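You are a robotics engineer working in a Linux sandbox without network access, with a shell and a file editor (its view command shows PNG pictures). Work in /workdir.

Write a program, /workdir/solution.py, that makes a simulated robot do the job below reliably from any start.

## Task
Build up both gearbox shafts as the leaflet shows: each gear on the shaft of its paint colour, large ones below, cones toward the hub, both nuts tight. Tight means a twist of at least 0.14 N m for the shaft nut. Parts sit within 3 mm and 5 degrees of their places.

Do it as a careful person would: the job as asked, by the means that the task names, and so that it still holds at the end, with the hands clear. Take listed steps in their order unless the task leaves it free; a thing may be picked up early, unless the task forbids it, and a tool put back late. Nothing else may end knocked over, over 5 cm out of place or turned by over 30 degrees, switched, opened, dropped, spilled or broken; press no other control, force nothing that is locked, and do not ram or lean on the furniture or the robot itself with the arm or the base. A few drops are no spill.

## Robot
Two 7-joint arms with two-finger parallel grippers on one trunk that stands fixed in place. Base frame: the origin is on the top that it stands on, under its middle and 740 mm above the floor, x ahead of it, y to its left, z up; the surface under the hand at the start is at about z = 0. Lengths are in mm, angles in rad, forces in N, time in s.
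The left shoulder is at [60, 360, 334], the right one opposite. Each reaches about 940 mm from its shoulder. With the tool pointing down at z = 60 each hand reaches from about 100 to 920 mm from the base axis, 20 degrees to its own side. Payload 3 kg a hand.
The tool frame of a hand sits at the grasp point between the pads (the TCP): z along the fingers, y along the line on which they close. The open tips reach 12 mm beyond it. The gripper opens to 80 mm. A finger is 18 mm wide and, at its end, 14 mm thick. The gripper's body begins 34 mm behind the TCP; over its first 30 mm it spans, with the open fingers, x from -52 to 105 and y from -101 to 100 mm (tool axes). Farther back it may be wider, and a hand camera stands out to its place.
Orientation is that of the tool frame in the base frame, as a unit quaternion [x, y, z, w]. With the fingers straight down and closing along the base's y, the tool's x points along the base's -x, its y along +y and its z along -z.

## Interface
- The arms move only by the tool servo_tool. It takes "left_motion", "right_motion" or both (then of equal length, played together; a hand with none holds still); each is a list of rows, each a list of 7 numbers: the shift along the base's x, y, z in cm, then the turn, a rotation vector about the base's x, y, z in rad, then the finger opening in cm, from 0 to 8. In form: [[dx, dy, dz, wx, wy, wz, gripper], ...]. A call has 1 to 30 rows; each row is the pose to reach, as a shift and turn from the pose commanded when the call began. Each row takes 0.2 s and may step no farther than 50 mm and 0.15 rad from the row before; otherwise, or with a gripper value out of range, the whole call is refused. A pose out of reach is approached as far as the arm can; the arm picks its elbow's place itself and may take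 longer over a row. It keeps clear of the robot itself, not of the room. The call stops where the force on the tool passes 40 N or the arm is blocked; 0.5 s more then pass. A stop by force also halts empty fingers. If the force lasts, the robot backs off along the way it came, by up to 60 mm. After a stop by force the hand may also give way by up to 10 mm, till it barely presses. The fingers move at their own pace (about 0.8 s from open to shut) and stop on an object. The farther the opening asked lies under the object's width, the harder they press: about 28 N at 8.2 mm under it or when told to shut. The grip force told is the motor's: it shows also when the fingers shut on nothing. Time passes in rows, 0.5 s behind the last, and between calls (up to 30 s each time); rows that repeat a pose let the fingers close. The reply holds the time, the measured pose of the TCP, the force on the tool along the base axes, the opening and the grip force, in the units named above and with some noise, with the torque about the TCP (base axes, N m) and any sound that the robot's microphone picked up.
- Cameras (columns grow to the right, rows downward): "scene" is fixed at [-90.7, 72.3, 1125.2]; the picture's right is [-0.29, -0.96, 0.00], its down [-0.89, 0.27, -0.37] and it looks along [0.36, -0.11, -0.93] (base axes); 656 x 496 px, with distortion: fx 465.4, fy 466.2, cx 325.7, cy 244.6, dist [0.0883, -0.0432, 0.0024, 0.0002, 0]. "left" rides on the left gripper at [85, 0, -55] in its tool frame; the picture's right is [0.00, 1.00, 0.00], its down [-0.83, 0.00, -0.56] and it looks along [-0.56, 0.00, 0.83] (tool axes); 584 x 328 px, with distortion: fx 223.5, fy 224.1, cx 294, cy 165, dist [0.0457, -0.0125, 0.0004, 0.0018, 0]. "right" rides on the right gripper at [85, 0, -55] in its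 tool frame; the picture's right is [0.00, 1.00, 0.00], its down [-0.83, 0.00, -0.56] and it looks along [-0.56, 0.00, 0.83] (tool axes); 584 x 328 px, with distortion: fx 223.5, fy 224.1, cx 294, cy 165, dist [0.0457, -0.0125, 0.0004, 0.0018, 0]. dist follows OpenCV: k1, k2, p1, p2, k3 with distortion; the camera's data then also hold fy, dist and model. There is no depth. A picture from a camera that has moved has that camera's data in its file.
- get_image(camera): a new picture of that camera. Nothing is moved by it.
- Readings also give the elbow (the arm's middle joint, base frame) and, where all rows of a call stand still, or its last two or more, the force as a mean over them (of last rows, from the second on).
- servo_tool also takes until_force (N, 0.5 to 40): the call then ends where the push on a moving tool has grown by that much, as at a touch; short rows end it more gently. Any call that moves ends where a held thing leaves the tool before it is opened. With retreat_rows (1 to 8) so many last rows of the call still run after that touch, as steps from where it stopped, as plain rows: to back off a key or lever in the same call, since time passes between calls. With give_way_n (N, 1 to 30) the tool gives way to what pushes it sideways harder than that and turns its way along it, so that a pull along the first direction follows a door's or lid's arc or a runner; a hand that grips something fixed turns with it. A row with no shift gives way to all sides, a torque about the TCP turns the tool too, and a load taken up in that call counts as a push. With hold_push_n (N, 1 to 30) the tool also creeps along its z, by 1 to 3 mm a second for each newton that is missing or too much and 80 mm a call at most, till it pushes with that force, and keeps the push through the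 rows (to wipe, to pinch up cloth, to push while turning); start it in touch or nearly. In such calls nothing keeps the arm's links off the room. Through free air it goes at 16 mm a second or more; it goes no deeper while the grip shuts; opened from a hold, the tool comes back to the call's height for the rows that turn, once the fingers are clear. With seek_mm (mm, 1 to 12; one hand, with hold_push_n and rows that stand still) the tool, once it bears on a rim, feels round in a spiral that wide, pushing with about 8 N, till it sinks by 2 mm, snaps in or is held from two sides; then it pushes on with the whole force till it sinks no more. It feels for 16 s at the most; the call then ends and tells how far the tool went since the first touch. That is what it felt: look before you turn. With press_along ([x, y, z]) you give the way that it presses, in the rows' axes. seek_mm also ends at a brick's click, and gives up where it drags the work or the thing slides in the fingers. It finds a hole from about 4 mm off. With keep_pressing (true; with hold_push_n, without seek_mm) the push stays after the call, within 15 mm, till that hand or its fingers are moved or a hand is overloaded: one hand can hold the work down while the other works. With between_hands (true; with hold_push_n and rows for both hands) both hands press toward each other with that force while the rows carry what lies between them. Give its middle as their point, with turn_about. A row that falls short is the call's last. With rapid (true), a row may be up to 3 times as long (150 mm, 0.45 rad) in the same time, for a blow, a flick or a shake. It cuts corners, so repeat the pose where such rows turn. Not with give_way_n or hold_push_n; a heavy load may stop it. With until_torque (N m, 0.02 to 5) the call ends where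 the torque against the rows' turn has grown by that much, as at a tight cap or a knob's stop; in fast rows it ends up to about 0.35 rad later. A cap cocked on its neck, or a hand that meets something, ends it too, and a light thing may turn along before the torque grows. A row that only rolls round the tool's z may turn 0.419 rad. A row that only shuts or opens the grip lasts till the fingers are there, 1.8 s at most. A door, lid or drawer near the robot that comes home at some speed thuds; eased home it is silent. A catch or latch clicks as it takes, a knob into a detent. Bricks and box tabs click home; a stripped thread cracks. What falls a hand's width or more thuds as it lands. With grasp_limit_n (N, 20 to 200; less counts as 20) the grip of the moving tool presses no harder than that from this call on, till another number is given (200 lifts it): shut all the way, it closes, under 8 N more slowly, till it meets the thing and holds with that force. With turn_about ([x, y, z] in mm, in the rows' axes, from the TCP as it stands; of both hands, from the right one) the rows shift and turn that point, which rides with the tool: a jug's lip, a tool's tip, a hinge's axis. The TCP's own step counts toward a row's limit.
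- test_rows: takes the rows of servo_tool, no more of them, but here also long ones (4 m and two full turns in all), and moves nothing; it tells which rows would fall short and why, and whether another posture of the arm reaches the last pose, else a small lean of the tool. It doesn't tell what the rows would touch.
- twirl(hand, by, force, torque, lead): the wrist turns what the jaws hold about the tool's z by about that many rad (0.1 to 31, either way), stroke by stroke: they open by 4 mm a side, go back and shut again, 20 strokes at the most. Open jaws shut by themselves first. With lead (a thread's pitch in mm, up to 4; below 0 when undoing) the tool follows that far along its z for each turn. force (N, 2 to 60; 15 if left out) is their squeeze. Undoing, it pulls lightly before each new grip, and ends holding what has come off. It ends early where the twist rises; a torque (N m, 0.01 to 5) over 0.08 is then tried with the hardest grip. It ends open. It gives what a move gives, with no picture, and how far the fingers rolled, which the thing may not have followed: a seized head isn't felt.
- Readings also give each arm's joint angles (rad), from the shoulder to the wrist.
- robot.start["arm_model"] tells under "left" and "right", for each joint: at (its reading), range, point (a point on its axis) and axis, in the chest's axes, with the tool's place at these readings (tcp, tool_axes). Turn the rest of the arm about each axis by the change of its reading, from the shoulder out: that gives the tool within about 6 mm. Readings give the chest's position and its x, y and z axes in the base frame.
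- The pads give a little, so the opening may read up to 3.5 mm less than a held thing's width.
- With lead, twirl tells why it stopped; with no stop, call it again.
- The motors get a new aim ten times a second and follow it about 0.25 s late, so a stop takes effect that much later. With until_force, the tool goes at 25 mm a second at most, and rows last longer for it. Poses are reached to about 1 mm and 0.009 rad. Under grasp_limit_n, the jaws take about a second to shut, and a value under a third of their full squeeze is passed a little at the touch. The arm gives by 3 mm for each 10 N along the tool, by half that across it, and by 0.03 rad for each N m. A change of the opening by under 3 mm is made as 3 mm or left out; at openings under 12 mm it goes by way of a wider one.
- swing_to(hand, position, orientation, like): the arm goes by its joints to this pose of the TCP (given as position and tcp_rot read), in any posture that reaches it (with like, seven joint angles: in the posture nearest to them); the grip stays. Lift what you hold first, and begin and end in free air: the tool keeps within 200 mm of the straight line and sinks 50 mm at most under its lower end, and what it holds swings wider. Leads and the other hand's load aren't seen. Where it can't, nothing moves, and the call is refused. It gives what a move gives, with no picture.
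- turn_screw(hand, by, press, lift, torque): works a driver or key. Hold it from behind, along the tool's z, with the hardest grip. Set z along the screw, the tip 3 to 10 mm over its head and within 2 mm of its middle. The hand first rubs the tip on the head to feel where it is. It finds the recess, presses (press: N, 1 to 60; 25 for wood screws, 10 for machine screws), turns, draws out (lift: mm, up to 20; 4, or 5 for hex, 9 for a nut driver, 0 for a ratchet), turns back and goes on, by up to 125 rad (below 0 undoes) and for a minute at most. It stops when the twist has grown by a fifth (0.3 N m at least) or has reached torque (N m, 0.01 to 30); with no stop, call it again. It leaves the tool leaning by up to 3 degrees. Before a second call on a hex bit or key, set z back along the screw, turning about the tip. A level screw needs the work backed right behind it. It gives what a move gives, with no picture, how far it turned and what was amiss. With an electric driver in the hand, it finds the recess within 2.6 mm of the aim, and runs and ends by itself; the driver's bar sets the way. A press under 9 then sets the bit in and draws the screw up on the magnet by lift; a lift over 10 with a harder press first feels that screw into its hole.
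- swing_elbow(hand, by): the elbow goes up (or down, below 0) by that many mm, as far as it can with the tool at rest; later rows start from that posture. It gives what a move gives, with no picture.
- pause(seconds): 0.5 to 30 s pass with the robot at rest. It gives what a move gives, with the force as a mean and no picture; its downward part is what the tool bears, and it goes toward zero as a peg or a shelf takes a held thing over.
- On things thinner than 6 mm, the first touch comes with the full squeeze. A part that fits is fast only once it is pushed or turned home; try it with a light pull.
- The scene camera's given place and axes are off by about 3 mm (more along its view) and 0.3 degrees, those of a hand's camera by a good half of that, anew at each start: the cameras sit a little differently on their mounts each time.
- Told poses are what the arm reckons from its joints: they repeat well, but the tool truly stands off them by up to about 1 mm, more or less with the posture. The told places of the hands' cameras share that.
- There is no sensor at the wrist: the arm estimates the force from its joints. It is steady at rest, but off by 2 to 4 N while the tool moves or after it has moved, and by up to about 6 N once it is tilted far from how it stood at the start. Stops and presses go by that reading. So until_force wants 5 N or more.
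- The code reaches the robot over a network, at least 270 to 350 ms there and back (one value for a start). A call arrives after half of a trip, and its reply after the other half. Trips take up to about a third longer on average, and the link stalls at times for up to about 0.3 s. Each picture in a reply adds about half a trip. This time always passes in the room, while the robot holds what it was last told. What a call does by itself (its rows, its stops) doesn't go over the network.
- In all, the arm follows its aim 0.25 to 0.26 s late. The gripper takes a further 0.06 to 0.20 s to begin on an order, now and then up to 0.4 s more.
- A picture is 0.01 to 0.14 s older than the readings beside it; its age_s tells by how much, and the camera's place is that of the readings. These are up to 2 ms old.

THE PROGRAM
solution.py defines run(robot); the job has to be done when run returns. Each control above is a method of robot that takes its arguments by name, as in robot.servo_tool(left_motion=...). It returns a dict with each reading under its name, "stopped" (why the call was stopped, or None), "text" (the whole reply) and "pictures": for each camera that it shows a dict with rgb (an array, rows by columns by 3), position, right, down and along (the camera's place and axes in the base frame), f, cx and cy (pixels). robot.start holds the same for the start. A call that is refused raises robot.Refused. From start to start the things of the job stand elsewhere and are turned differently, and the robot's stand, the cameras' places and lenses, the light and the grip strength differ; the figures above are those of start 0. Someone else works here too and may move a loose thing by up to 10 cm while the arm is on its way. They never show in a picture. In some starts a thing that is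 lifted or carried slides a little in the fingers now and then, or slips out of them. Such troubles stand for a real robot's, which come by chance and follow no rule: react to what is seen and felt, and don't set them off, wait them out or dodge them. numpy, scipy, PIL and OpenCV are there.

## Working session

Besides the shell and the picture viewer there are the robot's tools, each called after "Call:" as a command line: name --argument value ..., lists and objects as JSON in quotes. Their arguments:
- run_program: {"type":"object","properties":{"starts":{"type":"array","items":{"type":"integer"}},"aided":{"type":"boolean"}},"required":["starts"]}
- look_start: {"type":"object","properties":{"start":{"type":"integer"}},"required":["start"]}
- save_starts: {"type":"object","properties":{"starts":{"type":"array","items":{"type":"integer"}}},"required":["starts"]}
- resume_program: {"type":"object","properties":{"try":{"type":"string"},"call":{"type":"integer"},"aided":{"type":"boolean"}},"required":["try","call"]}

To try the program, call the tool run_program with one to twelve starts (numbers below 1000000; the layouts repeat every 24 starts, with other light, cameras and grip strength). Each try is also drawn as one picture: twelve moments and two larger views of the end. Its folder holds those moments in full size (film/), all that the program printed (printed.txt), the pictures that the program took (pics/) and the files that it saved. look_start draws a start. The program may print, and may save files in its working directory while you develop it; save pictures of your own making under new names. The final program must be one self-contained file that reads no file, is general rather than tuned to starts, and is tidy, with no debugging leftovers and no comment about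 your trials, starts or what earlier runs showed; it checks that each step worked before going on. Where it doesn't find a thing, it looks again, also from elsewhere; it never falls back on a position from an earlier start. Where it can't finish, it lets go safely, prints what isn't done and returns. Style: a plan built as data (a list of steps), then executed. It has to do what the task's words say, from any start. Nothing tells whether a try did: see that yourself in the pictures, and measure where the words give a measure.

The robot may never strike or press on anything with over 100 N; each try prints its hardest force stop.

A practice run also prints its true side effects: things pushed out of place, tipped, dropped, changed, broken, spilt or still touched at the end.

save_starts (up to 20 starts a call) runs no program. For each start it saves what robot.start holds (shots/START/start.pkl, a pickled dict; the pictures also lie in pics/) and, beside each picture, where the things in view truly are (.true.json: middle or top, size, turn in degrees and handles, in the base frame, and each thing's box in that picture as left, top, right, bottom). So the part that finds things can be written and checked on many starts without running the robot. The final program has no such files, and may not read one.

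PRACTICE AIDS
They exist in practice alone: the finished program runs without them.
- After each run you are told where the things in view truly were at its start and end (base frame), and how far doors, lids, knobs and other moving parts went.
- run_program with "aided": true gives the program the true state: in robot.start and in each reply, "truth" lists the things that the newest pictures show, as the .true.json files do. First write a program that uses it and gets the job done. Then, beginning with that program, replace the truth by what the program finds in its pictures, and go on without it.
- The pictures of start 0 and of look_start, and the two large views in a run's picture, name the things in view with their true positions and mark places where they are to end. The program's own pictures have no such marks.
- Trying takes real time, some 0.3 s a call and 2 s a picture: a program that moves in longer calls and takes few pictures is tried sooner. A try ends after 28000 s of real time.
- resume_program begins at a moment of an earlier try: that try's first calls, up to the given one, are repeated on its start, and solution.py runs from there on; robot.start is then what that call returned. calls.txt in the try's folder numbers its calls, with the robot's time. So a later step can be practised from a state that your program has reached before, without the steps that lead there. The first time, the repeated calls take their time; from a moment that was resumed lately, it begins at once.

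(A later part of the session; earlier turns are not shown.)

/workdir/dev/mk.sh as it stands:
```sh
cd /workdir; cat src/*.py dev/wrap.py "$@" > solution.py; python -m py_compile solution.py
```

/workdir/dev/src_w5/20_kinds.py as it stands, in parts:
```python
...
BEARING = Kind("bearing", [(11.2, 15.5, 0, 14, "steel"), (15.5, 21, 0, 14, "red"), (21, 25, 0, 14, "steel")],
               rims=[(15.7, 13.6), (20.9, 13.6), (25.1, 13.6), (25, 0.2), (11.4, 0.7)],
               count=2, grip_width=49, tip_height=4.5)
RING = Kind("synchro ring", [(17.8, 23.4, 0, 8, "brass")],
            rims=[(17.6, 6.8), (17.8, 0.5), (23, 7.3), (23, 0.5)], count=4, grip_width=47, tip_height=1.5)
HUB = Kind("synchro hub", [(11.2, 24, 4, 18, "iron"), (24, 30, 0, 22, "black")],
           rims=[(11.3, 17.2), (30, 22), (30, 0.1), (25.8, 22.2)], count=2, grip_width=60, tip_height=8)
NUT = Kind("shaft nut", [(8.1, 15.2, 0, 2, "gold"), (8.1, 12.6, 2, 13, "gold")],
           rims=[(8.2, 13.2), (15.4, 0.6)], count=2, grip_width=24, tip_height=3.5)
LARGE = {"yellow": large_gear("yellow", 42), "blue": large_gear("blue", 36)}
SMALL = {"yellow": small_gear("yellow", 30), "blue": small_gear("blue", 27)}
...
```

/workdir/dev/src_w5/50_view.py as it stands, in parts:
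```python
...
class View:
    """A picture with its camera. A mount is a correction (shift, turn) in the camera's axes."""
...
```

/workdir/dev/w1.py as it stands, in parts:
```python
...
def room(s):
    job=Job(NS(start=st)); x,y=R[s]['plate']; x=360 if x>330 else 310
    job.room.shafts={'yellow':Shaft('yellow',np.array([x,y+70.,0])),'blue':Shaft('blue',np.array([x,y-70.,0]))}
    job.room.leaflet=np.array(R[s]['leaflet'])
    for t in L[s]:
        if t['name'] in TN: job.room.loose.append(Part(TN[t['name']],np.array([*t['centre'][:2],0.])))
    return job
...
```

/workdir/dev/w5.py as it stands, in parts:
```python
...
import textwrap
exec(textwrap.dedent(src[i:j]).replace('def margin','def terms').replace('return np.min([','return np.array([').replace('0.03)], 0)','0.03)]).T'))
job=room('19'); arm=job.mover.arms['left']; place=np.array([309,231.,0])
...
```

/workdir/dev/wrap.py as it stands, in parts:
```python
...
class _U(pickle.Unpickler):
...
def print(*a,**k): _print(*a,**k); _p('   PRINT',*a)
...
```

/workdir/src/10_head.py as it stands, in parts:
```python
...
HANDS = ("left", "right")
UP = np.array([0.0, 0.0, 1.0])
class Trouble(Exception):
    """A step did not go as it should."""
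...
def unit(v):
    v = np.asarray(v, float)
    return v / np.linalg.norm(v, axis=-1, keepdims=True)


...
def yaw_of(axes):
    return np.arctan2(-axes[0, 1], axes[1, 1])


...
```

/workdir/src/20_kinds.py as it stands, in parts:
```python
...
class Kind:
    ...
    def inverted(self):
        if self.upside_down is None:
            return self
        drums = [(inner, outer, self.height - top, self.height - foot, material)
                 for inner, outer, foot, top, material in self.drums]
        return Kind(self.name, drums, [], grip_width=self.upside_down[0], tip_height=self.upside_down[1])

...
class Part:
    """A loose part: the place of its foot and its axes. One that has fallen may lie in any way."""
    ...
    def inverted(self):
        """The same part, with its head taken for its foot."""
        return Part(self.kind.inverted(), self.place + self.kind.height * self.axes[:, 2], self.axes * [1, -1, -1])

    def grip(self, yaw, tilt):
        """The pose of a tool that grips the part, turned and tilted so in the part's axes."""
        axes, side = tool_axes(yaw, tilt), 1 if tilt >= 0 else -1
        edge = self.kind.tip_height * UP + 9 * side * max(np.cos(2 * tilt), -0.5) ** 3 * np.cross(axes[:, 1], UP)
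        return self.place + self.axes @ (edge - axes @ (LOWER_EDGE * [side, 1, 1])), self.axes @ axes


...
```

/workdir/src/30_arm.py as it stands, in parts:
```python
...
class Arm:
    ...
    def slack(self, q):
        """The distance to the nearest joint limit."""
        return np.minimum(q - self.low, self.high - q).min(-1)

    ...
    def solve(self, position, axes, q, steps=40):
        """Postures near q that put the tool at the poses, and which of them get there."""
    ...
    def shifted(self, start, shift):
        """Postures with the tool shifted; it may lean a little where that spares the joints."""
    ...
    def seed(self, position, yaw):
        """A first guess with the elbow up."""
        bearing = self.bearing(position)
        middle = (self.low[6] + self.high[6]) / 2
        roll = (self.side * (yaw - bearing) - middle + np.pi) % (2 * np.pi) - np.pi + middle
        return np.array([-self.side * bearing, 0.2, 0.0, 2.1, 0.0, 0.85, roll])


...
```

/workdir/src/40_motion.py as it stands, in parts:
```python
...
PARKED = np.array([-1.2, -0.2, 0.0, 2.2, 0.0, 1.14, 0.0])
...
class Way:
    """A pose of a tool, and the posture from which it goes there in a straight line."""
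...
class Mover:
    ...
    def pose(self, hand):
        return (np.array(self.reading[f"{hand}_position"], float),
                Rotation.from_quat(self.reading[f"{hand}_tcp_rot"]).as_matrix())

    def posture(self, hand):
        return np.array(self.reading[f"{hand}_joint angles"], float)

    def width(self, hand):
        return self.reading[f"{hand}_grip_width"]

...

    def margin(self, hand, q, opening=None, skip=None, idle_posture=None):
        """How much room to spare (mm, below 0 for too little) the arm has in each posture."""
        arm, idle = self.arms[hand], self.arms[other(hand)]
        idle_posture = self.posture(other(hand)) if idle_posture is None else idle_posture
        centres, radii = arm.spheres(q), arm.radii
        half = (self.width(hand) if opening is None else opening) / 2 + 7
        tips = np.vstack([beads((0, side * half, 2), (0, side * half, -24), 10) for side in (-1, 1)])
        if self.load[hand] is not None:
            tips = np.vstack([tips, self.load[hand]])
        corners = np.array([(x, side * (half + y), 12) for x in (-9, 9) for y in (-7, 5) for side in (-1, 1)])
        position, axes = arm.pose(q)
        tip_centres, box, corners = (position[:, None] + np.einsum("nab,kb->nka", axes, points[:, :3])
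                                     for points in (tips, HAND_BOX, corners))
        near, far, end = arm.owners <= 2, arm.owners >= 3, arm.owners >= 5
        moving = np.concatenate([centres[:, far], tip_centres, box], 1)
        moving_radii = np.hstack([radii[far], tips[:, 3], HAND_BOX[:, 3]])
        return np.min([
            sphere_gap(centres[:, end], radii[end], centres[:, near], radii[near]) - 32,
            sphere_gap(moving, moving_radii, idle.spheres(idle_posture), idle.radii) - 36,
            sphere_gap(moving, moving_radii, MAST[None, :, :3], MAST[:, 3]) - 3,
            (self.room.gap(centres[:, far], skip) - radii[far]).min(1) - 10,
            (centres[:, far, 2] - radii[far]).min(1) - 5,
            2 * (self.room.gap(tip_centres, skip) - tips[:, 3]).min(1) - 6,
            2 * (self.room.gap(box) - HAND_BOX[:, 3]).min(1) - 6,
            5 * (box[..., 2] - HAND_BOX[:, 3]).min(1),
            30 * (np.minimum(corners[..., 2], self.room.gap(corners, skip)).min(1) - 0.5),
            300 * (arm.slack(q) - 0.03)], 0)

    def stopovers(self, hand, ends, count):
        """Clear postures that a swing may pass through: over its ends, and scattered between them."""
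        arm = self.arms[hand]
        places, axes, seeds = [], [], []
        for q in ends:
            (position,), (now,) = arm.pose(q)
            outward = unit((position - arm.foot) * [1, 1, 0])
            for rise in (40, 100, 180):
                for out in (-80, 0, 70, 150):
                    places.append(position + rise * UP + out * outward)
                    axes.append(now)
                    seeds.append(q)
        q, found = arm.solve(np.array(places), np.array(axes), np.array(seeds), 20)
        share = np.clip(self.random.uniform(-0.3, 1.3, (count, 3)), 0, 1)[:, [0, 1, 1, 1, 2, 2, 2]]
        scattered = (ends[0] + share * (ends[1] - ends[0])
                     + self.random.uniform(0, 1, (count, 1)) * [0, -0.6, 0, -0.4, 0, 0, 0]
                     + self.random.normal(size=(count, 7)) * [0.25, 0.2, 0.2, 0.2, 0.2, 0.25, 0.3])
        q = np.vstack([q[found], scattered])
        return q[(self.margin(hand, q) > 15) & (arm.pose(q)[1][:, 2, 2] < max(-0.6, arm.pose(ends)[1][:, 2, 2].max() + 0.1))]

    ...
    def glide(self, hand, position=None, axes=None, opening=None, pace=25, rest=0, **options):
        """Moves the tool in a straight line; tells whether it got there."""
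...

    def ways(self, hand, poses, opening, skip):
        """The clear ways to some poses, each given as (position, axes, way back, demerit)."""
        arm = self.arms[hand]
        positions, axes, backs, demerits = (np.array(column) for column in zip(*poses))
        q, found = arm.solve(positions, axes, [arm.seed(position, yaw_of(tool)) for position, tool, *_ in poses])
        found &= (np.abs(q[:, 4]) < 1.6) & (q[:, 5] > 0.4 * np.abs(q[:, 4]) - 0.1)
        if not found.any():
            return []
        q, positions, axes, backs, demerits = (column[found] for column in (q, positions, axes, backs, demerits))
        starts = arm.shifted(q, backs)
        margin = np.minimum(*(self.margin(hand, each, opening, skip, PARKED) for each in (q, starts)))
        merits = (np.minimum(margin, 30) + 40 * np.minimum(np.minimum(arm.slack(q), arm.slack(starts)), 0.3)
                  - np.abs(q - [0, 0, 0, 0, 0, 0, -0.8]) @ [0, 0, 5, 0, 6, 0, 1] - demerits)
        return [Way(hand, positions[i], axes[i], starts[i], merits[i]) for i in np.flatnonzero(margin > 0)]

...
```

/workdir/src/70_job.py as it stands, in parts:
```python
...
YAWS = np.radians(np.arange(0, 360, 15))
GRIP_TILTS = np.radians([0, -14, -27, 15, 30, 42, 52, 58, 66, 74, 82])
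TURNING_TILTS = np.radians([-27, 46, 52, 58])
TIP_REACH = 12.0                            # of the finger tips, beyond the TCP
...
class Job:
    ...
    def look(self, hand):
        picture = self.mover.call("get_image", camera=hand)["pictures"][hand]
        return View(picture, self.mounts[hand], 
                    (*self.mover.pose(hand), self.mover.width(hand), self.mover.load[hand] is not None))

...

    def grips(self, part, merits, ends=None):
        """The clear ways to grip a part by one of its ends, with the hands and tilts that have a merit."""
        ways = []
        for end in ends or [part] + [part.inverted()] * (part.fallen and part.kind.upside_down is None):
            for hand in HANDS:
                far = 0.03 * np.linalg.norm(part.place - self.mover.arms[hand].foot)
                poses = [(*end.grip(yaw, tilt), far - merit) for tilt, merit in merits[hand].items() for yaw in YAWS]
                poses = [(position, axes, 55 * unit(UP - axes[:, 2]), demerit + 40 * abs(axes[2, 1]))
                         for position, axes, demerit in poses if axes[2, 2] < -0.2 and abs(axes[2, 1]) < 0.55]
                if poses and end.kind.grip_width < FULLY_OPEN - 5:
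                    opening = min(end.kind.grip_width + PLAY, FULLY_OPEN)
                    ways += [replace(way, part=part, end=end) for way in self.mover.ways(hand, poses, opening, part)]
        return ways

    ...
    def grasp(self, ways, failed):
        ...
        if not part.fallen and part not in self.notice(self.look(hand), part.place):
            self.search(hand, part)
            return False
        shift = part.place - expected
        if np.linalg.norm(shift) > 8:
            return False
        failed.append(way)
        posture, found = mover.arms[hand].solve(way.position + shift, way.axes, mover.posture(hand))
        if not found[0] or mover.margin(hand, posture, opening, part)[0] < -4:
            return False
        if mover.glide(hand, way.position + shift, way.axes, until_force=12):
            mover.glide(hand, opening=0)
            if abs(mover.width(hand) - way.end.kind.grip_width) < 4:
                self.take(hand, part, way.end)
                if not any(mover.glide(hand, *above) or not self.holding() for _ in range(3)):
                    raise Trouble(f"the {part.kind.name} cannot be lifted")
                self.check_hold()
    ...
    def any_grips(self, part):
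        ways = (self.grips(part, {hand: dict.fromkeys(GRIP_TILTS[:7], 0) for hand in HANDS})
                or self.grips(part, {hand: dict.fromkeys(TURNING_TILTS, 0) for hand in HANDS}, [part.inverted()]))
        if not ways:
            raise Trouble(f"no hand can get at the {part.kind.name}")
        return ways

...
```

```bash
cd /workdir && cat > dev/w7.py <<'E'
from w1 import *
import inspect,textwrap
src=open('/workdir/src/40_motion.py').read(); a=src.index('    def margin('); b=src.index('    def stopovers')
exec(textwrap.dedent(src[a:b]).replace('def margin','def terms').replace('return np.min([','return np.array([').replace('- 0.03)], 0)','- 0.03)])'))
job=room('19'); job.room.shafts['yellow'].place[:2]=308,232; job.room.shafts['blue'].place[:2]=309,91
part=Part(RING,np.array([167.,278,0])); job.room.loose=[p for p in job.room.loose if p.kind in (NUT,*SMALL.values())]+[part]
m=job.mover
print('self idle mast room floor tips box boxz corner slack')
for n in (2,4):
 for sh,c in zip(job.room.shafts.values(),LARGE):
    sh.stack=[(BEARING,40),(LARGE[c],54),(RING,73),(HUB,77)][:n]
 for hand in HANDS:
  arm=m.arms[hand]; out=[]
  for tilt in np.radians(np.arange(-28,55,4)):
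    P=[part.grip(y,tilt) for y in np.radians(np.arange(0,360,5))]; pos=np.array([p for p,_ in P]); ax=np.array([a for _,a in P])
    q,f=arm.solve(pos,ax,[arm.seed(p,yaw_of(a)) for p,a in P])
    f2=(np.abs(q[:, 4]) < 1.6) & (q[:, 5] > 0.4 * np.abs(q[:, 4]) - 0.1)
    st=arm.shifted(q,55*unit(UP-ax[:,:,2])); T=np.minimum(terms(m,hand,q,63,part,PARKED),terms(m,hand,st,63,part,PARKED))
    for i in np.flatnonzero(f&f2): out.append((T[:,i].min(),round(np.degrees(tilt)),5*i,T[:,i].round(),q[i]))
  for o in sorted(out,key=lambda o:-o[0])[:6]: print(n,hand,*o[1:])
E
cd dev && python w7.py
```

```text
self idle mast room floor tips box boxz corner slack
2 left 40 320 [ -6. 396. 159.  -7.  32.  77.  18.  86.  30.   2.] [ 0.65  0.24  0.01  3.   -0.04  0.61  0.01]
2 left 40 315 [ -6. 382. 152.  -8.  32.  75.  28.  86.  30.   2.] [ 0.65  0.24  0.03  3.   -0.13  0.61  0.03]
2 left 52 265 [ -2. 274.  68.  -8.  23.  67.  82.  13.  30.  25.] [ 0.82  0.36  0.21  2.9  -0.74  0.87  0.16]
2 left 48 265 [ -5. 282.  81.  -9.  26.  67.  81.  38.  30.   9.] [ 0.77  0.32  0.21  2.94 -0.79  0.8   0.17]
2 left 44 265 [ -9. 293.  95.  -9.  29.  67.  81.  62.  30.  -7.] [ 0.72  0.28  0.22  2.98 -0.85  0.73  0.18]
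2 left 52 260 [-10. 276.  58.  -2.  23.  68.  82.  13.  30.  20.] [ 0.83  0.36  0.23  2.91 -0.81  0.87  0.18]
2 right -24 125 [159.  -4. 119.  -1.   9.  79. 128. 375.  30. 221.] [ 1.1   0.78  0.32  1.95  0.51  0.19 -1.38]
2 right -24 120 [157.  -5. 112.  -0.   9.  76. 128. 375.  30. 205.] [ 1.09  0.78  0.33  1.96  0.48  0.14 -1.26]
2 right -24 130 [161.  -3. 127.  -6.   9.  82. 128. 375.  30. 238.] [ 1.1   0.78  0.31  1.93  0.54  0.25 -1.48]
2 right -24 115 [155.  -6. 104.  -4.   9.  73. 128. 375.  30. 190.] [ 1.09  0.79  0.33  1.98  0.42  0.09 -1.12]
2 right -28 125 [157.   0. 116.  -6.   2.  78. 132. 385.  30. 207.] [ 1.    0.81  0.43  1.96  0.59  0.14 -1.5 ]
2 right -20 135 [164.  -6. 133.  -4.  15.  87. 124. 364.  30. 263.] [ 1.17  0.77  0.23  1.9   0.44  0.33 -1.44]
4 left 40 320 [ -6. 396. 159.  -7.  32.  77.  18.  86.  30.   2.] [ 0.65  0.24  0.01  3.   -0.04  0.61  0.01]
4 left 52 265 [ -2. 274.  68.  -8.  23.  67.  82.  13.  30.  25.] [ 0.82  0.36  0.21  2.9  -0.74  0.87  0.16]
4 left 48 265 [ -5. 282.  81.  -9.  26.  67.  81.  38.  30.   9.] [ 0.77  0.32  0.21  2.94 -0.79  0.8   0.17]
4 left 44 265 [ -9. 293.  95.  -9.  29.  67.  81.  62.  30.  -7.] [ 0.72  0.28  0.22  2.98 -0.85  0.73  0.18]
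4 left 52 260 [-10. 276.  58.  -2.  23.  68.  82.  13.  30.  20.] [ 0.83  0.36  0.23  2.91 -0.81  0.87  0.18]
4 left 40 315 [ -6. 382. 152. -11.  32.  75.  28.  86.  30.   2.] [ 0.65  0.24  0.03  3.   -0.13  0.61  0.03]
4 right -24 125 [159.  -4. 119.  -1.   9.  79. 128. 375.  30. 221.] [ 1.1   0.78  0.32  1.95  0.51  0.19 -1.38]
4 right -24 120 [157.  -5. 112.  -0.   9.  76. 128. 375.  30. 205.] [ 1.09  0.78  0.33  1.96  0.48  0.14 -1.26]
4 right -24 130 [161.  -3. 127.  -6.   9.  82. 128. 375.  30. 238.] [ 1.1   0.78  0.31  1.93  0.54  0.25 -1.48]
4 right -24 115 [155.  -6. 104.  -4.   9.  73. 128. 375.  30. 190.] [ 1.09  0.79  0.33  1.98  0.42  0.09 -1.12]
4 right -28 125 [157.   0. 116.  -6.   2.  78. 132. 385.  30. 207.] [ 1.    0.81  0.43  1.96  0.59  0.14 -1.5 ]
4 right -20 135 [164.  -6. 133.  -4.  15.  87. 124. 364.  30. 263.] [ 1.17  0.77  0.23  1.9   0.44  0.33 -1.44]
```

```bash
cd /workdir && python - <<'E'
import re
def sub(f,a,b,n=1):
    s=open(f).read(); assert s.count(a)>=1,(f,a); open(f,'w').write(s.replace(a,b) if n==0 else s.replace(a,b,n))
sub('src/40_motion.py','def ways(self, hand, poses, opening, skip):','def ways(self, hand, poses, opening, skip, least=0):')
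sub('src/40_motion.py','''        merits = (np.minimum(margin, 30) + 40 * np.minimum(np.minimum(arm.slack(q), arm.slack(starts)), 0.3)
                  - np.abs(q - [0, 0, 0, 0, 0, 0, -0.8]) @ [0, 0, 5, 0, 6, 0, 1] - demerits)
        return [Way(hand, positions[i], axes[i], starts[i], merits[i]) for i in np.flatnonzero(margin > 0)]''',
'''        slack = np.minimum(arm.slack(q), arm.slack(starts))
        merits = (np.minimum(margin, 30) + 5 * np.minimum(margin, 0) + 40 * np.minimum(slack, 0.3)
                  - np.abs(q - [0, 0, 0, 0, 0, 0, -0.8]) @ [0, 0, 5, 0, 6, 0, 1] - demerits)
        return [Way(hand, positions[i], axes[i], starts[i], merits[i]) for i in np.flatnonzero(margin > least)]''')
sub('src/70_job.py','''    def grips(self, part, merits, ends=None):
        """The clear ways to grip a part by one of its ends, with the hands and tilts that have a merit."""
        ways = []''','''    def grips(self, part, merits, ends=None, tight=False):
        """The clear ways to grip a part by one of its ends, with the hands and tilts that have a merit."""
        ways, (yaws, least) = [], (FINE_YAWS, TIGHT_MARGIN) if tight else (YAWS, 0)''')
sub('src/70_job.py','for tilt, merit in merits[hand].items() for yaw in YAWS]','for tilt, merit in merits[hand].items() for yaw in yaws]')
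sub('src/70_job.py','''                    ways += [replace(way, part=part, end=end) for way in self.mover.ways(hand, poses, opening, part)]''',
'''                    ways += [replace(way, part=part, end=end)
                             for way in self.mover.ways(hand, poses, opening, part, least)]''')
sub('src/70_job.py','''        ways = (self.grips(part, {hand: dict.fromkeys(GRIP_TILTS[:7], 0) for hand in HANDS})
                or self.grips(part, {hand: dict.fromkeys(TURNING_TILTS, 0) for hand in HANDS}, [part.inverted()]))
        if not ways:
            raise Trouble(f"no hand can get at the {part.kind.name}")
        return ways''','''        """The ways to grip a part only to lay it otherwise: by its head if possible, else by its foot."""
        for ends, tilts in ((None, FINE_TILTS), ([part.inverted()], TURNING_TILTS)):
            ways = self.grips(part, dict.fromkeys(HANDS, dict.fromkeys(tilts, 0)), ends, tight=True)
            if ways:
                return ways
        raise Trouble(f"no hand can get at the {part.kind.name}")''')
sub('src/70_job.py','''TURNING_TILTS =''','''FINE_YAWS, FINE_TILTS = np.radians(np.arange(0, 360, 5)), np.radians(np.arange(-28, 53, 4))
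TIGHT_MARGIN = -5.0                         # how much of the room to spare is given up where there is no other way
TURNING_TILTS =''')
sub('src/70_job.py','opening, part)[0] < -4:','opening, part)[0] < TIGHT_MARGIN - 2:')
sub('src/70_job.py','''        return View(picture, self.mounts[hand], 
                    (*self.mover.pose(hand), self.mover.width(hand), self.mover.load[hand] is not None))''',
'''        tool = *self.mover.pose(hand), self.mover.width(hand), self.mover.load[hand] is not None
        return View(picture, self.mounts[hand], tool)''')
E
sh dev/mk.sh; ls runs | tail -3
```

```text
039_start91
039_start92
039_start98
```

Call:
run_program --starts '[91,98,101,110]' --aided true

```text
start 91: the program ran to its end; ended at 677 s after 322 calls; force stops 0; side effects: none; picture: runs/040_start91/film.png
truly, at the start (base frame, mm): ball bearing middle [132.0, 168.0, 7.0], turned 147.0 degrees; large yellow marked gear middle [335.0, 600.0, 14.0], turned -158.0 degrees; brass synchro ring middle [167.0, 278.0, 4.0], turned -117.0 degrees; small yellow marked gear middle [258.0, -73.0, 14.0], turned -149.0 degrees; ball bearing middle [407.0, 60.0, 7.0], turned 114.0 degrees; large blue marked gear middle [408.0, -33.0, 14.0], turned -16.0 degrees; brass synchro ring middle [119.0, -134.0, 4.0], turned -1.0 degrees; synchro hub middle [156.0, -31.0, 11.0], turned -23.0 degrees; brass synchro ring middle [349.0, -137.0, 4.0], turned -84.0 degrees; shaft nut middle [415.0, 185.0, 7.0], turned -149.0 degrees; shaft nut middle [420.0, 323.0, 7.0], turned 175.0 degrees; leaflet middle [585.0, 160.0, 133.0], turned -92.0 degrees
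truly, at the end (base frame, mm): large yellow marked gear middle [310.0, 230.0, 68.0], turned 130.0 degrees; brass synchro ring middle [309.0, 230.0, 99.0], turned 25.0 degrees; synchro hub middle [310.0, 90.0, 88.0], turned 122.0 degrees; brass synchro ring middle [167.0, 278.0, 4.0], turned -117.0 degrees; small yellow marked gear middle [258.0, -73.0, 14.0], turned -149.0 degrees; large blue marked gear middle [310.0, 90.0, 68.0], turned 31.0 degrees; synchro hub middle [310.0, 230.0, 88.0], turned -165.0 degrees; small blue marked gear middle [256.0, 438.0, 14.0], turned 32.0 degrees; shaft nut middle [415.0, 185.0, 7.0], turned -149.0 degrees; shaft nut middle [420.0, 323.0, 7.0], turned 175.0 degrees
Trying again: the bearing has slipped out of the fingers.
Stopped: the synchro ring could not be gripped. Not done:
- put a synchro ring on the blue shaft
- seat that synchro ring
- put a small yellow gear on the yellow shaft
- seat that small yellow gear
- put a small blue gear on the blue shaft
- seat that small blue gear
- put a shaft nut on the yellow shaft
- tighten that shaft nut
- put a shaft nut on the blue shaft
- tighten that shaft nut

start 98: the program ran to its end; ended at 455 s after 232 calls; force stops 0; side effects: none; picture: runs/040_start98/film.png
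truly, at the start (base frame, mm): ball bearing middle [288.0, 110.0, 7.0], turned 113.0 degrees; large yellow marked gear middle [474.0, 184.0, 14.0], turned 81.0 degrees; brass synchro ring middle [107.0, 177.0, 4.0], turned 26.0 degrees; synchro hub middle [495.0, 51.0, 11.0], turned 92.0 degrees; brass synchro ring middle [174.0, 272.0, 4.0], turned -149.0 degrees; small yellow marked gear middle [498.0, -157.0, 14.0], turned 26.0 degrees; ball bearing middle [217.0, -191.0, 7.0], turned 18.0 degrees; large blue marked gear middle [189.0, -353.0, 14.0], turned 121.0 degrees; brass synchro ring middle [188.0, -32.0, 4.0], turned 53.0 degrees; synchro hub middle [304.0, -339.0, 11.0], turned -159.0 degrees; brass synchro ring middle [174.0, -499.0, 4.0], turned 105.0 degrees; small blue marked gear middle [612.0, 221.0, 14.0], turned -93.0 degrees; shaft nut middle [336.0, 383.0, 7.0], turned 37.0 degrees; shaft nut middle [430.0, -276.0, 7.0], turned -70.0 degrees; leaflet middle [696.0, -101.0, 133.0], turned -89.0 degrees
truly, at the end (base frame, mm): large yellow marked gear middle [360.0, -20.0, 68.0], turned 106.0 degrees; brass synchro ring middle [360.0, -159.0, 77.0], turned -71.0 degrees; synchro hub middle [360.0, -20.0, 88.0], turned 162.0 degrees; brass synchro ring middle [174.0, 272.0, 4.0], turned -149.0 degrees; small yellow marked gear middle [498.0, -157.0, 14.0], turned 26.0 degrees; ball bearing middle [360.0, -160.0, 47.0], turned 67.0 degrees; large blue marked gear middle [360.0, -160.0, 68.0], turned 123.0 degrees; synchro hub middle [304.0, -339.0, 11.0], turned -159.0 degrees; brass synchro ring middle [174.0, -499.0, 4.0], turned 105.0 degrees; small blue marked gear middle [612.0, 221.0, 14.0], turned -93.0 degrees; shaft nut middle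 [336.0, 383.0, 7.0], turned 37.0 degrees; shaft nut middle [430.0, -276.0, 7.0], turned -70.0 degrees
Stopped: no hand finds a clear way there. Not done:
- put a synchro hub on the blue shaft
- seat that synchro hub
- put a synchro ring on the yellow shaft
- seat that synchro ring
- put a synchro ring on the blue shaft
- seat that synchro ring
- put a small yellow gear on the yellow shaft
- seat that small yellow gear
- put a small blue gear on the blue shaft
- seat that small blue gear
- put a shaft nut on the yellow shaft
- tighten that shaft nut
- put a shaft nut on the blue shaft
- tighten that shaft nut

start 101: the program ran to its end; ended at 1133 s after 417 calls; force stops 0; side effects: none; picture: runs/040_start101/film.png
truly, at the start (base frame, mm): ball bearing middle [512.0, 203.0, 7.0], turned 17.0 degrees; large yellow marked gear middle [158.0, 63.0, 14.0], turned -41.0 degrees; brass synchro ring middle [491.0, 55.0, 4.0], turned 116.0 degrees; synchro hub middle [360.0, 288.0, 11.0], turned 104.0 degrees; brass synchro ring middle [310.0, 146.0, 4.0], turned 95.0 degrees; small yellow marked gear middle [518.0, -361.0, 14.0], turned -77.0 degrees; ball bearing middle [483.0, -250.0, 7.0], turned 26.0 degrees; large blue marked gear middle [314.0, -224.0, 14.0], turned 137.0 degrees; brass synchro ring middle [161.0, -46.0, 4.0], turned 81.0 degrees; synchro hub middle [420.0, -338.0, 11.0], turned 24.0 degrees; brass synchro ring middle [181.0, -167.0, 4.0], turned -31.0 degrees; small blue marked gear middle [411.0, 175.0, 14.0], turned 15.0 degrees; shaft nut middle [280.0, 24.0, 7.0], turned -113.0 degrees; shaft nut middle [488.0, -33.0, 7.0], turned -89.0 degrees; leaflet middle [687.0, -8.0, 133.0], turned -93.0 degrees
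truly, at the end (base frame, mm): large yellow marked gear middle [360.0, 30.0, 68.0], turned -64.0 degrees; synchro hub middle [360.0, -110.0, 88.0], turned 65.0 degrees; brass synchro ring middle [360.0, 30.0, 99.0], turned 148.0 degrees; small yellow marked gear middle [360.0, 30.0, 109.0], turned -71.0 degrees; ball bearing middle [360.0, -110.0, 47.0], turned 176.0 degrees; large blue marked gear middle [360.0, -110.0, 68.0], turned -25.0 degrees; brass synchro ring middle [360.0, -110.0, 99.0], turned 77.0 degrees; synchro hub middle [360.0, 30.0, 88.0], turned 46.0 degrees; small blue marked gear middle [360.0, -110.0, 109.0], turned 32.0 degrees; shaft nut middle [360.0, 30.0, 130.0], turned 176.0 degrees
Trying again: the left arm was stopped: stopped (left hand): the held thing left the tool; the commanded pose is now the measured one.
Both shafts are built up and both nuts are tight.

start 110: the program ran to its end; ended at 1050 s after 511 calls; force stops 0; side effects: none; picture: runs/040_start110/film.png
truly, at the start (base frame, mm): ball bearing middle [215.0, 60.0, 7.0], turned -122.0 degrees; large yellow marked gear middle [247.0, 489.0, 14.0], turned 36.0 degrees; brass synchro ring middle [281.0, 307.0, 4.0], turned -93.0 degrees; synchro hub middle [363.0, 432.0, 11.0], turned 35.0 degrees; brass synchro ring middle [189.0, 297.0, 4.0], turned -93.0 degrees; small yellow marked gear middle [409.0, -195.0, 14.0], turned -78.0 degrees; ball bearing middle [275.0, -126.0, 7.0], turned 54.0 degrees; large blue marked gear middle [522.0, 85.0, 14.0], turned -169.0 degrees; brass synchro ring middle [256.0, -37.0, 4.0], turned 21.0 degrees; synchro hub middle [244.0, -263.0, 11.0], turned 126.0 degrees; brass synchro ring middle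 [408.0, -304.0, 4.0], turned 85.0 degrees; small blue marked gear middle [541.0, 296.0, 14.0], turned 37.0 degrees; shaft nut middle [398.0, -89.0, 7.0], turned 47.0 degrees; shaft nut middle [441.0, 183.0, 7.0], turned -73.0 degrees; leaflet middle [698.0, 92.0, 133.0], turned -90.0 degrees
truly, at the end (base frame, mm): large yellow marked gear middle [360.0, 180.0, 68.0], turned -41.0 degrees; brass synchro ring middle [281.0, 307.0, 4.0], turned -93.0 degrees; synchro hub middle [363.0, 432.0, 11.0], turned 35.0 degrees; brass synchro ring middle [189.0, 297.0, 4.0], turned -93.0 degrees; ball bearing middle [360.0, 40.0, 47.0], turned 113.0 degrees; large blue marked gear middle [586.0, -7.0, 14.0], turned -70.0 degrees; brass synchro ring middle [256.0, -37.0, 4.0], turned 21.0 degrees; small blue marked gear middle [541.0, 296.0, 14.0], turned 37.0 degrees; shaft nut middle [398.0, -89.0, 7.0], turned 47.0 degrees; shaft nut middle [441.0, 183.0, 7.0], turned -73.0 degrees
Trying again: the left arm was stopped: stopped (left hand): the held thing left the tool; the commanded pose is now the measured one.
Trying again: the left arm was stopped: stopped (left hand): the held thing left the tool; the commanded pose is now the measured one.
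Stopped: the large blue gear could not be gripped. Not done:
- put a large blue gear on the blue shaft
- seat that large blue gear
- put a synchro ring on the yellow shaft
- seat that synchro ring
- put a synchro ring on the blue shaft
- seat that synchro ring
- put a synchro hub on the yellow shaft
- seat that synchro hub
- put a synchro hub on the blue shaft
- seat that synchro hub
- put a synchro ring on the yellow shaft
- seat that synchro ring
- put a synchro ring on the blue shaft
- seat that synchro ring
- put a small yellow gear on the yellow shaft
- seat that small yellow gear
- put a small blue gear on the blue shaft
- seat that small blue gear
- put a shaft nut on the yellow shaft
- tighten that shaft nut
- put a shaft nut on the blue shaft
- tighten that shaft nut
```

```bash
cd /workdir && for s in 91 98; do echo == $s; tail -n 45 runs/040_start$s/log.txt | cut -c1-260; done
```

```text
== 91
    297 pic [ 85.42   0.98 -55.52]
   found 1 [('chro ring', 168, 276, 0.87)]
   loc synchro ring 0.78 [167.23 277.68   0.  ] [('chro ring', [167.0, 278.0, 4.0], 0, [0.0, 8.0])]
    298  627.9 servo_ r [168.1 276.6  28.4] [-0.3  1.2  1.9] 63.4   
    299  629.3 servo_ r [174.8 267.   82. ] [-1.1  0.9  0.7] 63.4   
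    300  632.3 swing_ r [173.3 269.3  69.4] [-0.6 -0.8  0.5] 63.4   
   way 4 right -236 yaw 125 tilt 24 [ 1.07  0.63  0.33  2.03  0.52  0.25 -1.36] 
    301 pic [ 85.36   0.51 -55.71]
   found 1 [('chro ring', 168, 278, 0.87)]
   loc synchro ring 0.75 [167.2  278.31   0.  ] [('chro ring', [167.0, 278.0, 4.0], 0, [0.0, 8.0])]
    302  635.8 servo_ r [169.1 276.4  29. ] [-0.1  1.   2.1] 63.4   
    303  637.2 servo_ r [175.8 266.5  82.9] [-0.5  0.8 -0.5] 63.4   
    304  640.2 swing_ r [173.4 270.1  69.4] [-0.8  1.4  2.2] 63.4   
   way 3 right -278 yaw 125 tilt 24 [ 1.07  0.64  0.33  2.03  0.52  0.25 -1.36] 
    305 pic [ 85.43   0.95 -55.41]
   found 1 [('chro ring', 168, 276, 0.87)]
   loc synchro ring 0.8 [166.9  277.92   0.  ] [('chro ring', [167.0, 278.0, 4.0], 0, [0.0, 8.0])]
    306  643.6 servo_ r [168.6 276.2  30.5] [-0.8  2.9  1. ] 63.4   
    307  645.1 servo_ r [175.2 267.3  83.7] [ 0.7  2.4 -0.3] 63.4   
    308  648.1 swing_ r [173.3 269.3  70. ] [-1.7  0.6  0.9] 63.4   
   way 3 right -318 yaw 125 tilt 24 [ 1.07  0.64  0.33  2.03  0.52  0.25 -1.36] 
    309 pic [ 85.54   0.73 -55.24]
   found 1 [('chro ring', 168, 276, 0.87)]
   loc synchro ring 0.78 [167.27 277.9    0.  ] [('chro ring', [167.0, 278.0, 4.0], 0, [0.0, 8.0])]
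    310  651.5 servo_ r [168.  276.5  27.8] [-1.2  1.6  0.3] 63.4   
    311  652.9 servo_ r [174.9 267.2  81.8] [-1.5  0.1  0.1] 63.4   
    312  655.9 swing_ r [173.5 269.9  69.6] [-0.8  1.6  0.1] 63.4   
   way 4 right -356 yaw 125 tilt 24 [ 1.07  0.64  0.33  2.03  0.52  0.25 -1.36] 
    313 pic [ 85.41   0.75 -55.19]
   found 1 [('chro ring', 168, 276, 0.87)]
   loc synchro ring 0.8 [167.24 277.89   0.  ] [('chro ring', [167.0, 278.0, 4.0], 0, [0.0, 8.0])]
    314  659.4 servo_ r [168.4 276.8  28.1] [-1.2  1.2  0.8] 63.4   
    315  660.9 servo_ r [174.8 267.4  82.5] [ 0.5 -0.2  0.3] 63.4   
    316  663.9 swing_ r [173.  269.5  69.5] [0.2 0.9 2.8] 63.4   
   way 4 right -397 yaw 125 tilt 24 [ 1.07  0.64  0.33  2.03  0.52  0.25 -1.36] 
    317 pic [ 85.46   0.73 -55.43]
   found 1 [('chro ring', 168, 276, 0.87)]
   loc synchro ring 0.8 [167.21 277.9    0.  ] [('chro ring', [167.0, 278.0, 4.0], 0, [0.0, 8.0])]
    318  667.4 servo_ r [168.7 276.2  28.9] [-1.1  0.8  1.2] 63.4   
    319  668.8 servo_ r [174.9 266.6  82.6] [0.7 1.4 1.6] 63.4   
   TROUBLE the synchro ring could not be gripped
   PRINT Stopped: the synchro ring could not be gripped. Not done: put a synchro ring on the blue shaft seat that synchro ring put a small yellow gear on the yellow shaft seat that small yellow gear put a small blue gear on the blue shaft seat that small blue 
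    320  670.8 swing_ r [160.9 188.5 183.1] [-1.6  1.7  0.3] 63.4   
    321  673.3 swing_ r [ 636.  -271.1  467. ] [-0.1  0.  -1.7] 63.4   
    322  676.5 swing_ r [ 237.  -816.2  368.2] [-0.6  0.8 -0.4] 63.4   
== 98
    196  414.7 servo_ l [492.2  50.3  75.2] [-1.1 -0.6 -1.7] 59.1   
    197  416.6 swing_ l [582.4 -42.7 274.3] [-1.9 -0.4 -1.7] 59.1   
    198  418.9 swing_ l [360.4 -19.7 178.6] [-0.2 -0.1 -1.4] 59.1   
   way 24 left 41 yaw -52 tilt 0 [ 0.9   0.05  0.    2.46  0.    0.61 -0.  ] 
    199 pic [ 86.47  -0.01 -53.56]
   fit synchro hub [-0.64 -0.29 -0.24 -0.   -0.  ] 0.76 [359.92 -19.58 158.15] [('nchro hub', [360.0, -20.0, 169.0], 1, [157.0, 181.0]), ('chro ring', [360.0, -20.0, 77.0], 0, [73.0, 81.0])]
   fit synchro hub [-0.64 -0.3  -0.26  0.   -0.01] 0.76 [359.93 -19.6  158.14] [('nchro hub', [360.0, -20.0, 169.0], 1, [157.0, 181.0]), ('chro ring', [360.0, -20.0, 77.0], 0, [73.0, 81.0])]
    200  420.6 servo_ l [361.2 -20.  162.9] [-0.9 -0.7 -1.3] 59.1   
    201  426.1 servo_ l [360.2 -19.3 107.4] [-3.5  1.6 -0.1] 58.9   
    202  427.9 servo_ l [360.3 -19.3 107.5] [-0.3 -0.4  1.1] 75.9   
    203  429.4 servo_ l [361.  -19.3 168. ] [-1.6  0.3 -0.4] 75.9   
## seat that synchro hub call 203 42
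    204  430.4 servo_ l [360.1 -19.1 167.8] [-0.5  0.7 -0.3] 75.9   
    205 pic [ 86.04   0.13 -53.58]
   fit synchro hub [-0.06  0.38 76.7   0.03 -0.01] 0.75 [360.25 -18.98  76.58] [('nchro hub', [360.0, -20.0, 88.0], 0, [77.0, 99.0]), ('chro ring', [360.0, -20.0, 77.0], 0, [73.0, 81.0])]
## put a synchro hub on the blue shaft call 205 42
    206  434.0 swing_ l [ 276.6 -260.4  174.4] [-1.1 -0.8  1.1] 75.9   
      !! swing_to left  [ 1.2   0.51  0.04  1.78 -0.02  0.86 -0.84] [ 1.23  0.91 -0.    1.35  0.    0.88 -0.86]
      !! swing_to left  [ 1.2   0.51  0.04  1.78 -0.02  0.86 -0.84] [ 1.23  0.84 -0.    1.36  0.    0.94 -0.86]
    209  436.0 swing_ l [ 278.  -260.7  115.5] [-1.3  0.   0.1] 75.9   
      !! swing_to left  [ 1.24  0.61 -0.    1.78  0.01  0.75 -0.87] [ 1.23  0.91 -0.    1.35  0.    0.88 -0.86]
      !! swing_to left  [ 1.24  0.61 -0.    1.78  0.01  0.75 -0.87] [ 1.23  0.91 -0.    1.35  0.    0.88 -0.6 ]
      !! swing_to left  [ 1.24  0.61 -0.    1.78  0.01  0.75 -0.87] [ 1.23  0.84 -0.    1.36  0.    0.94 -0.6 ]
      !! swing_to left  [ 1.24  0.61 -0.    1.78  0.01  0.75 -0.87] [ 1.24  0.75 -0.    1.41  0.    0.98 -0.87]
    214  438.9 swing_ l [ 278.1 -260.4  115. ] [-1.1  0.5  0.8] 75.9   
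      !! swing_to left  [ 1.27  0.61 -0.04  1.78  0.04  0.75 -0.62] [ 1.23  0.91 -0.    1.35  0.    0.88 -0.6 ]
      !! swing_to left  [ 1.27  0.61 -0.04  1.78  0.04  0.75 -0.62] [ 1.23  0.91 -0.    1.35  0.    0.88 -1.12]
      !! swing_to left  [ 1.27  0.61 -0.04  1.78  0.04  0.75 -0.62] [ 1.23  0.84 -0.    1.36  0.    0.94 -1.12]
      !! swing_to left  [ 1.27  0.61 -0.04  1.78  0.04  0.75 -0.62] [ 1.23  0.76 -0.    1.35  0.    1.04 -1.12]
    219  442.1 swing_ l [ 277.8 -260.6  115.1] [-0.8 -0.7  1.2] 75.9   
      !! swing_to left  [ 1.18  0.61  0.06  1.78 -0.06  0.75 -1.09] [ 1.23  0.91 -0.    1.35  0.    0.88 -1.12]
      !! swing_to left  [ 1.18  0.61  0.06  1.78 -0.06  0.75 -1.09] [ 1.23  0.91 -0.    1.34  0.    0.88 -0.34]
      !! swing_to left  [ 1.18  0.61  0.06  1.78 -0.06  0.75 -1.09] [ 1.23  0.84 -0.    1.36  0.    0.94 -0.34]
      !! swing_to left  [ 1.18  0.61  0.06  1.78 -0.06  0.75 -1.09] [ 1.19  0.75  0.06  1.42 -0.05  0.98 -1.1 ]
      !! swing_to left  [ 1.18  0.61  0.06  1.78 -0.06  0.75 -1.09] [ 1.16  0.81  0.08  1.48 -0.19  0.77 -0.34]
    225  446.2 swing_ l [ 339.  -285.8  132.3] [-0.8 -0.2  0.2] 75.9   
      !! swing_to left  [ 1.08  0.72  0.1   1.53 -0.08  0.92 -0.21] [ 1.23  0.91 -0.    1.34  0.    0.88 -0.34]
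      !! swing_to left  [ 1.08  0.72  0.1   1.53 -0.08  0.92 -0.21] [ 1.23  0.91 -0.    1.35  0.    0.88 -1.38]
      !! swing_to left  [ 1.08  0.72  0.1   1.53 -0.08  0.92 -0.21] [ 1.23  0.84 -0.    1.36  0.    0.94 -1.38]
    229  448.6 swing_ l [ 338.9 -285.8  172.7] [-1.3 -1.1  0.4] 75.9   
      !! swing_to left  [ 1.08  0.66  0.1   1.52 -0.08  0.99 -0.22] [ 1.23  0.91 -0.    1.35  0.    0.88 -1.38]
   TROUBLE no hand finds a clear way there
   PRINT Stopped: no hand finds a clear way there. Not done: put a synchro hub on the blue shaft seat that synchro hub put a synchro ring on the yellow shaft seat that synchro ring put a synchro ring on the blue shaft seat that synchro ring put a small yellow 
    231  451.1 swing_ l [485.8 155.7 291.8] [ 0.1 -1.5  0.1] 75.9   
    232  454.8 swing_ l [236.9 816.7 368.4] [-0.1 -0.2  0. ] 75.9   
```

```bash
cd /workdir && grep -n "##" runs/040_start110/log.txt | tail -3; awk '/## put a large blue/,0' runs/040_start110/log.txt | grep -v " pic \|swing_ " | cut -c1-230 | head -70
```

```text
164:## put a large yellow gear on the yellow shaft call 118 28
184:## seat that large yellow gear call 131 30
190:## put a large blue gear on the blue shaft call 134 30
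## put a large blue gear on the blue shaft call 134 30
   way 170 left 46 yaw -30 tilt 0 [ 0.54  0.4  -0.    2.28  0.    0.46  0.01] 
   found 1 [('blue gear', 520, 86, 0.84)]
   loc large blue gear 0.85 [521.71  85.37   0.  ] [('rked gear', [522.0, 85.0, 14.0], 0, [0.0, 27.0])]
    137  297.9 servo_ l [521.1  85.3  26.8] [3.2 0.7 1.6] 61.6   
    138  300.0 servo_ l [521.1  85.3  27. ] [3.3 0.2 1.6] 44.8   
    139  301.5 servo_ l [519.7  85.9  81.5] [ 0.7  0.5 -3.9] 44.8   
   TROUBLE the left arm was stopped: stopped (left hand): the held thing left the tool; the commanded pose is now the measured one
   PRINT Trying again: the left arm was stopped: stopped (left hand): the held thing left the tool; the commanded pose is now the measured one.
    141  304.9 servo_ l [522.9  84.2 158.4] [0.9 1.1 0.8] 61.9   
    142  306.0 servo_ l [522.9  84.2 158.4] [0.9 1.2 0.8] 61.9   
   way 2 left 40 yaw 49 tilt 0 [ 0.54  0.22 -0.    2.26  0.    0.66  1.4 ] 
   way 2 left 41 yaw -31 tilt 0 [ 0.54  0.22 -0.    2.26  0.    0.66 -0.  ] 
   way 2 left 41 yaw -111 tilt 0 [ 0.54  0.22 -0.    2.26  0.    0.66 -1.4 ] 
   way 2 left 40 yaw 169 tilt 0 [ 0.54  0.22 -0.    2.26  0.    0.66 -2.8 ] 
   way 2 left 41 yaw -31 tilt 0 [ 0.54  0.1  -0.    2.22  0.    0.82 -0.  ] 
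   found 11 [('nchro hub', 362, 432, 0.9), ('chro ring', 282, 308, 0.89), ('shaft nut', 398, -88, 0.89), ('blue gear', 540, 296, 0.89), ('blue gear', 526, 82, 0.89), ('chro ring', 256, -36, 0.88), ('chro ring', 410, -302, 0.88), (
   way 126 left 46 yaw -30 tilt 0 [ 0.54  0.41 -0.    2.25  0.    0.47  0.01] 
   found 1 [('blue gear', 524, 82, 0.89)]
   loc large blue gear 0.86 [525.    81.44   0.  ] [('rked gear', [525.0, 81.0, 14.0], 0, [0.0, 27.0])]
    180  384.3 servo_ l [525.6  81.8  27.3] [ 2.  -0.4  1.4] 61.9   
    181  386.3 servo_ l [525.5  81.8  27.3] [ 2.9 -0.3  1.6] 44.2   
    182  387.9 servo_ l [526.1  82.2  82.3] [-0.8 -1.7 -0.7] 44.2   
   TROUBLE the left arm was stopped: stopped (left hand): the held thing left the tool; the commanded pose is now the measured one
   PRINT Trying again: the left arm was stopped: stopped (left hand): the held thing left the tool; the commanded pose is now the measured one.
    185  392.8 servo_ l [416.3  45.4 189.6] [ 1.2 -0.1  1.7] 62.4   
    186  393.9 servo_ l [416.3  45.4 189.6] [1.2 0.  1.7] 62.4   
   way 3 left 40 yaw 39 tilt 0 [ 0.72  0.07 -0.    2.48  0.    0.6   1.4 ] 
   way 3 left 41 yaw -41 tilt 0 [ 0.72  0.07 -0.    2.48  0.    0.6  -0.  ] 
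   way 3 left 41 yaw -122 tilt 0 [ 0.72  0.07 -0.    2.48  0.    0.6  -1.4 ] [-0.12  0.    0.11  0.   -0.01 -0.    0.01]
   way 3 left 40 yaw 158 tilt 0 [ 0.72  0.07 -0.    2.48  0.    0.6  -2.8 ] [-0.2   0.    0.19  0.   -0.02 -0.    0.01]
   way 3 left 41 yaw -41 tilt 0 [ 0.72 -0.07 -0.    2.44  0.    0.77 -0.  ] 
   found 11 [('nchro hub', 362, 432, 0.9), ('blue gear', 540, 296, 0.9), ('shaft nut', 398, -88, 0.9), ('chro ring', 282, 308, 0.89), ('chro ring', 256, -36, 0.88), ('chro ring', 410, -302, 0.88), ('nchro hub', 244, -262, 0.86), (
    221  463.1 servo_ r [ 237.7 -816.3  368.3] [ 1.8 -0.2 -0.5] 61.9   
   way 15 right 34 yaw 0 tilt 14 [ 0.74  0.55 -0.13  2.08 -0.24  0.32  0.86] 
   found 0 []
   found 1 [('blue gear', 570, -8, 0.65)]
   found 11 [('nchro hub', 362, 432, 0.91), ('blue gear', 540, 296, 0.9), ('chro ring', 282, 308, 0.89), ('shaft nut', 398, -88, 0.88), ('chro ring', 410, -302, 0.88), ('chro ring', 256, -36, 0.87), ('nchro hub', 244, -262, 0.85),
   way 15 right 34 yaw 0 tilt 14 [ 0.74  0.55 -0.13  2.08 -0.24  0.32  0.86] 
   found 0 []
   found 1 [('blue gear', 570, -8, 0.65)]
   found 11 [('blue gear', 540, 296, 0.9), ('nchro hub', 362, 432, 0.9), ('chro ring', 282, 308, 0.89), ('shaft nut', 398, -88, 0.88), ('chro ring', 410, -302, 0.88), ('chro ring', 256, -36, 0.87), ('nchro hub', 244, -262, 0.86), 
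   way 15 right 34 yaw 0 tilt 14 [ 0.74  0.55 -0.13  2.08 -0.24  0.32  0.86] 
   found 0 []
   found 1 [('blue gear', 570, -10, 0.66)]
   found 11 [('nchro hub', 362, 432, 0.9), ('blue gear', 540, 296, 0.9), ('chro ring', 282, 308, 0.89), ('shaft nut', 398, -88, 0.88), ('chro ring', 410, -302, 0.88), ('chro ring', 256, -36, 0.86), ('nchro hub', 244, -262, 0.86), 
   way 15 right 34 yaw 0 tilt 14 [ 0.74  0.55 -0.13  2.08 -0.24  0.32  0.86] 
   found 0 []
   found 1 [('blue gear', 570, -10, 0.66)]
   found 11 [('nchro hub', 362, 432, 0.9), ('blue gear', 540, 296, 0.9), ('chro ring', 282, 308, 0.89), ('shaft nut', 398, -88, 0.88), ('chro ring', 410, -302, 0.87), ('chro ring', 256, -36, 0.87), ('shaft nut', 440, 184, 0.86), (
   way 15 right 34 yaw 0 tilt 14 [ 0.74  0.55 -0.13  2.08 -0.24  0.32  0.86] 
   found 0 []
   found 1 [('blue gear', 570, -8, 0.65)]
   found 11 [('nchro hub', 362, 432, 0.9), ('blue gear', 540, 296, 0.9), ('chro ring', 282, 308, 0.89), ('shaft nut', 398, -88, 0.88), ('chro ring', 410, -302, 0.88), ('chro ring', 256, -36, 0.86), ('nchro hub', 244, -262, 0.85), 
   way 15 right 34 yaw 0 tilt 14 [ 0.74  0.55 -0.13  2.08 -0.24  0.32  0.86] 
   found 0 []
   found 1 [('blue gear', 570, -8, 0.66)]
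   found 11 [('nchro hub', 362, 432, 0.9), ('blue gear', 540, 296, 0.9), ('chro ring', 282, 308, 0.89), ('shaft nut', 398, -88, 0.88), ('chro ring', 408, -302, 0.88), ('chro ring', 256, -36, 0.87), ('nchro hub', 244, -262, 0.85), 
   way 15 right 34 yaw 0 tilt 14 [ 0.74  0.55 -0.13  2.08 -0.24  0.32  0.86] 
   found 0 []
   found 1 [('blue gear', 570, -8, 0.65)]
   found 11 [('nchro hub', 362, 432, 0.91), ('blue gear', 540, 296, 0.9), ('chro ring', 282, 308, 0.89), ('shaft nut', 398, -88, 0.88), ('chro ring', 410, -302, 0.88), ('chro ring', 256, -36, 0.86), ('nchro hub', 244, -262, 0.85),
   way 15 right 34 yaw 0 tilt 14 [ 0.74  0.55 -0.13  2.08 -0.24  0.32  0.86] 
   found 0 []
   found 1 [('blue gear', 570, -8, 0.66)]
   found 11 [('nchro hub', 362, 432, 0.91), ('blue gear', 540, 296, 0.9), ('chro ring', 282, 308, 0.89), ('shaft nut', 398, -88, 0.88), ('chro ring', 410, -302, 0.88), ('chro ring', 256, -36, 0.87), ('nchro hub', 244, -262, 0.85),
   way 15 right 34 yaw 0 tilt 14 [ 0.74  0.55 -0.13  2.08 -0.24  0.32  0.86] 
   found 0 []
   found 1 [('blue gear', 570, -10, 0.66)]
   found 11 [('nchro hub', 362, 432, 0.9), ('blue gear', 540, 296, 0.9), ('chro ring', 282, 308, 0.89), ('shaft nut', 398, -88, 0.88), ('chro ring', 410, -302, 0.87), ('chro ring', 256, -36, 0.87), ('shaft nut', 440, 184, 0.86), (
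```

```bash
cd /workdir && cat dev/x2.py | head -30; grep -n "swing_ r" runs/040_start98/log.txt | tail -3; tail -5 runs/040_start98/calls.txt | cut -c1-200; sed -n 205,209p runs/040_start98/calls.txt | cut -c1-300
```

```text
def run(robot):
    S=_U(open('/workdir/runs/032_start82/s332.pkl','rb')).load()
    robot.start={**S['start'],**robot.start}
    job=Job(robot); m=job.mover; h='left'; m.asked[h]=m.width(h)
    def turned():
        r=robot.get_image(camera=h); return [{k:v for k,v in t.items() if k in('centre','turn','turned','yaw','turn_deg')} for t in r['truth'] if 'nut' in t['name'] and abs(t['centre'][1]-40)<9],r
    t,r=turned(); print([x for x in r['truth'] if 'nut' in x['name']][:1])
    m.glide(h,opening=0); P,R=m.aim[h]
    for i in range(0,14):
        m.glide(h,P,R@turn([0,0,0.03*i]),rest=4); r=m.reading
        print(i,round(yaw_of(m.pose(h)[1]),3),r[h+'_wrist_torque'][2],m.width(h),r[h+'_finger_force'],r.get('sound'),turned()[0] if i%2 else '')
        if r[h+'_wrist_torque'][2]>0.5: break
    m.glide(h,opening=40); print(turned()[0])
263:    180  380.6 swing_ r [ 359.9 -160.2  172.1] [-0.4 -2.7  1.3] 46.5   
277:    188  395.8 swing_ r [ 593.1 -558.7  484. ] [-1.2 -0.3  0.8] 63.5   
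278:    189  399.1 swing_ r [ 238.3 -816.3  368.5] [-0.7 -1.1  0.4] 63.5   
209 442.1 s swing_to
210 446.2 s swing_to
211 448.6 s swing_to
212 451.1 s swing_to
213 454.8 s swing_to
205 430.7 s get_image
206 434.0 s swing_to
207 436.0 s swing_to
208 438.9 s swing_to
209 442.1 s swing_to
```

```bash
cd /workdir && cat > dev/x2.py <<'E'
def run(robot):
    S=_U(open('/workdir/runs/040_start98/s205.pkl','rb')).load()
    robot.start={**S['start'],**S['reading'],**robot.start}
    job=Job(robot); m=job.mover; h='left'; m.asked[h]=m.width(h)
    job.room.__dict__.update(S['room'].__dict__)
    q=np.array([1.23,0.91,0,1.35,0,0.88,-0.86]); (P,),(R,)=m.arms[h].pose(q); print(P,m.margin(h,q),m.posture('right'))
    rows=m.rows(h,P,R,10); r=robot.test_rows(left_motion=rows); print(r['text'][:900])
    print(m.glide(h,P,R,until_force=12),m.pose(h)[0],m.posture(h),m.reading['text'][:300])
E
sh dev/mk.sh dev/x2.py
```

```text
(no output)
```

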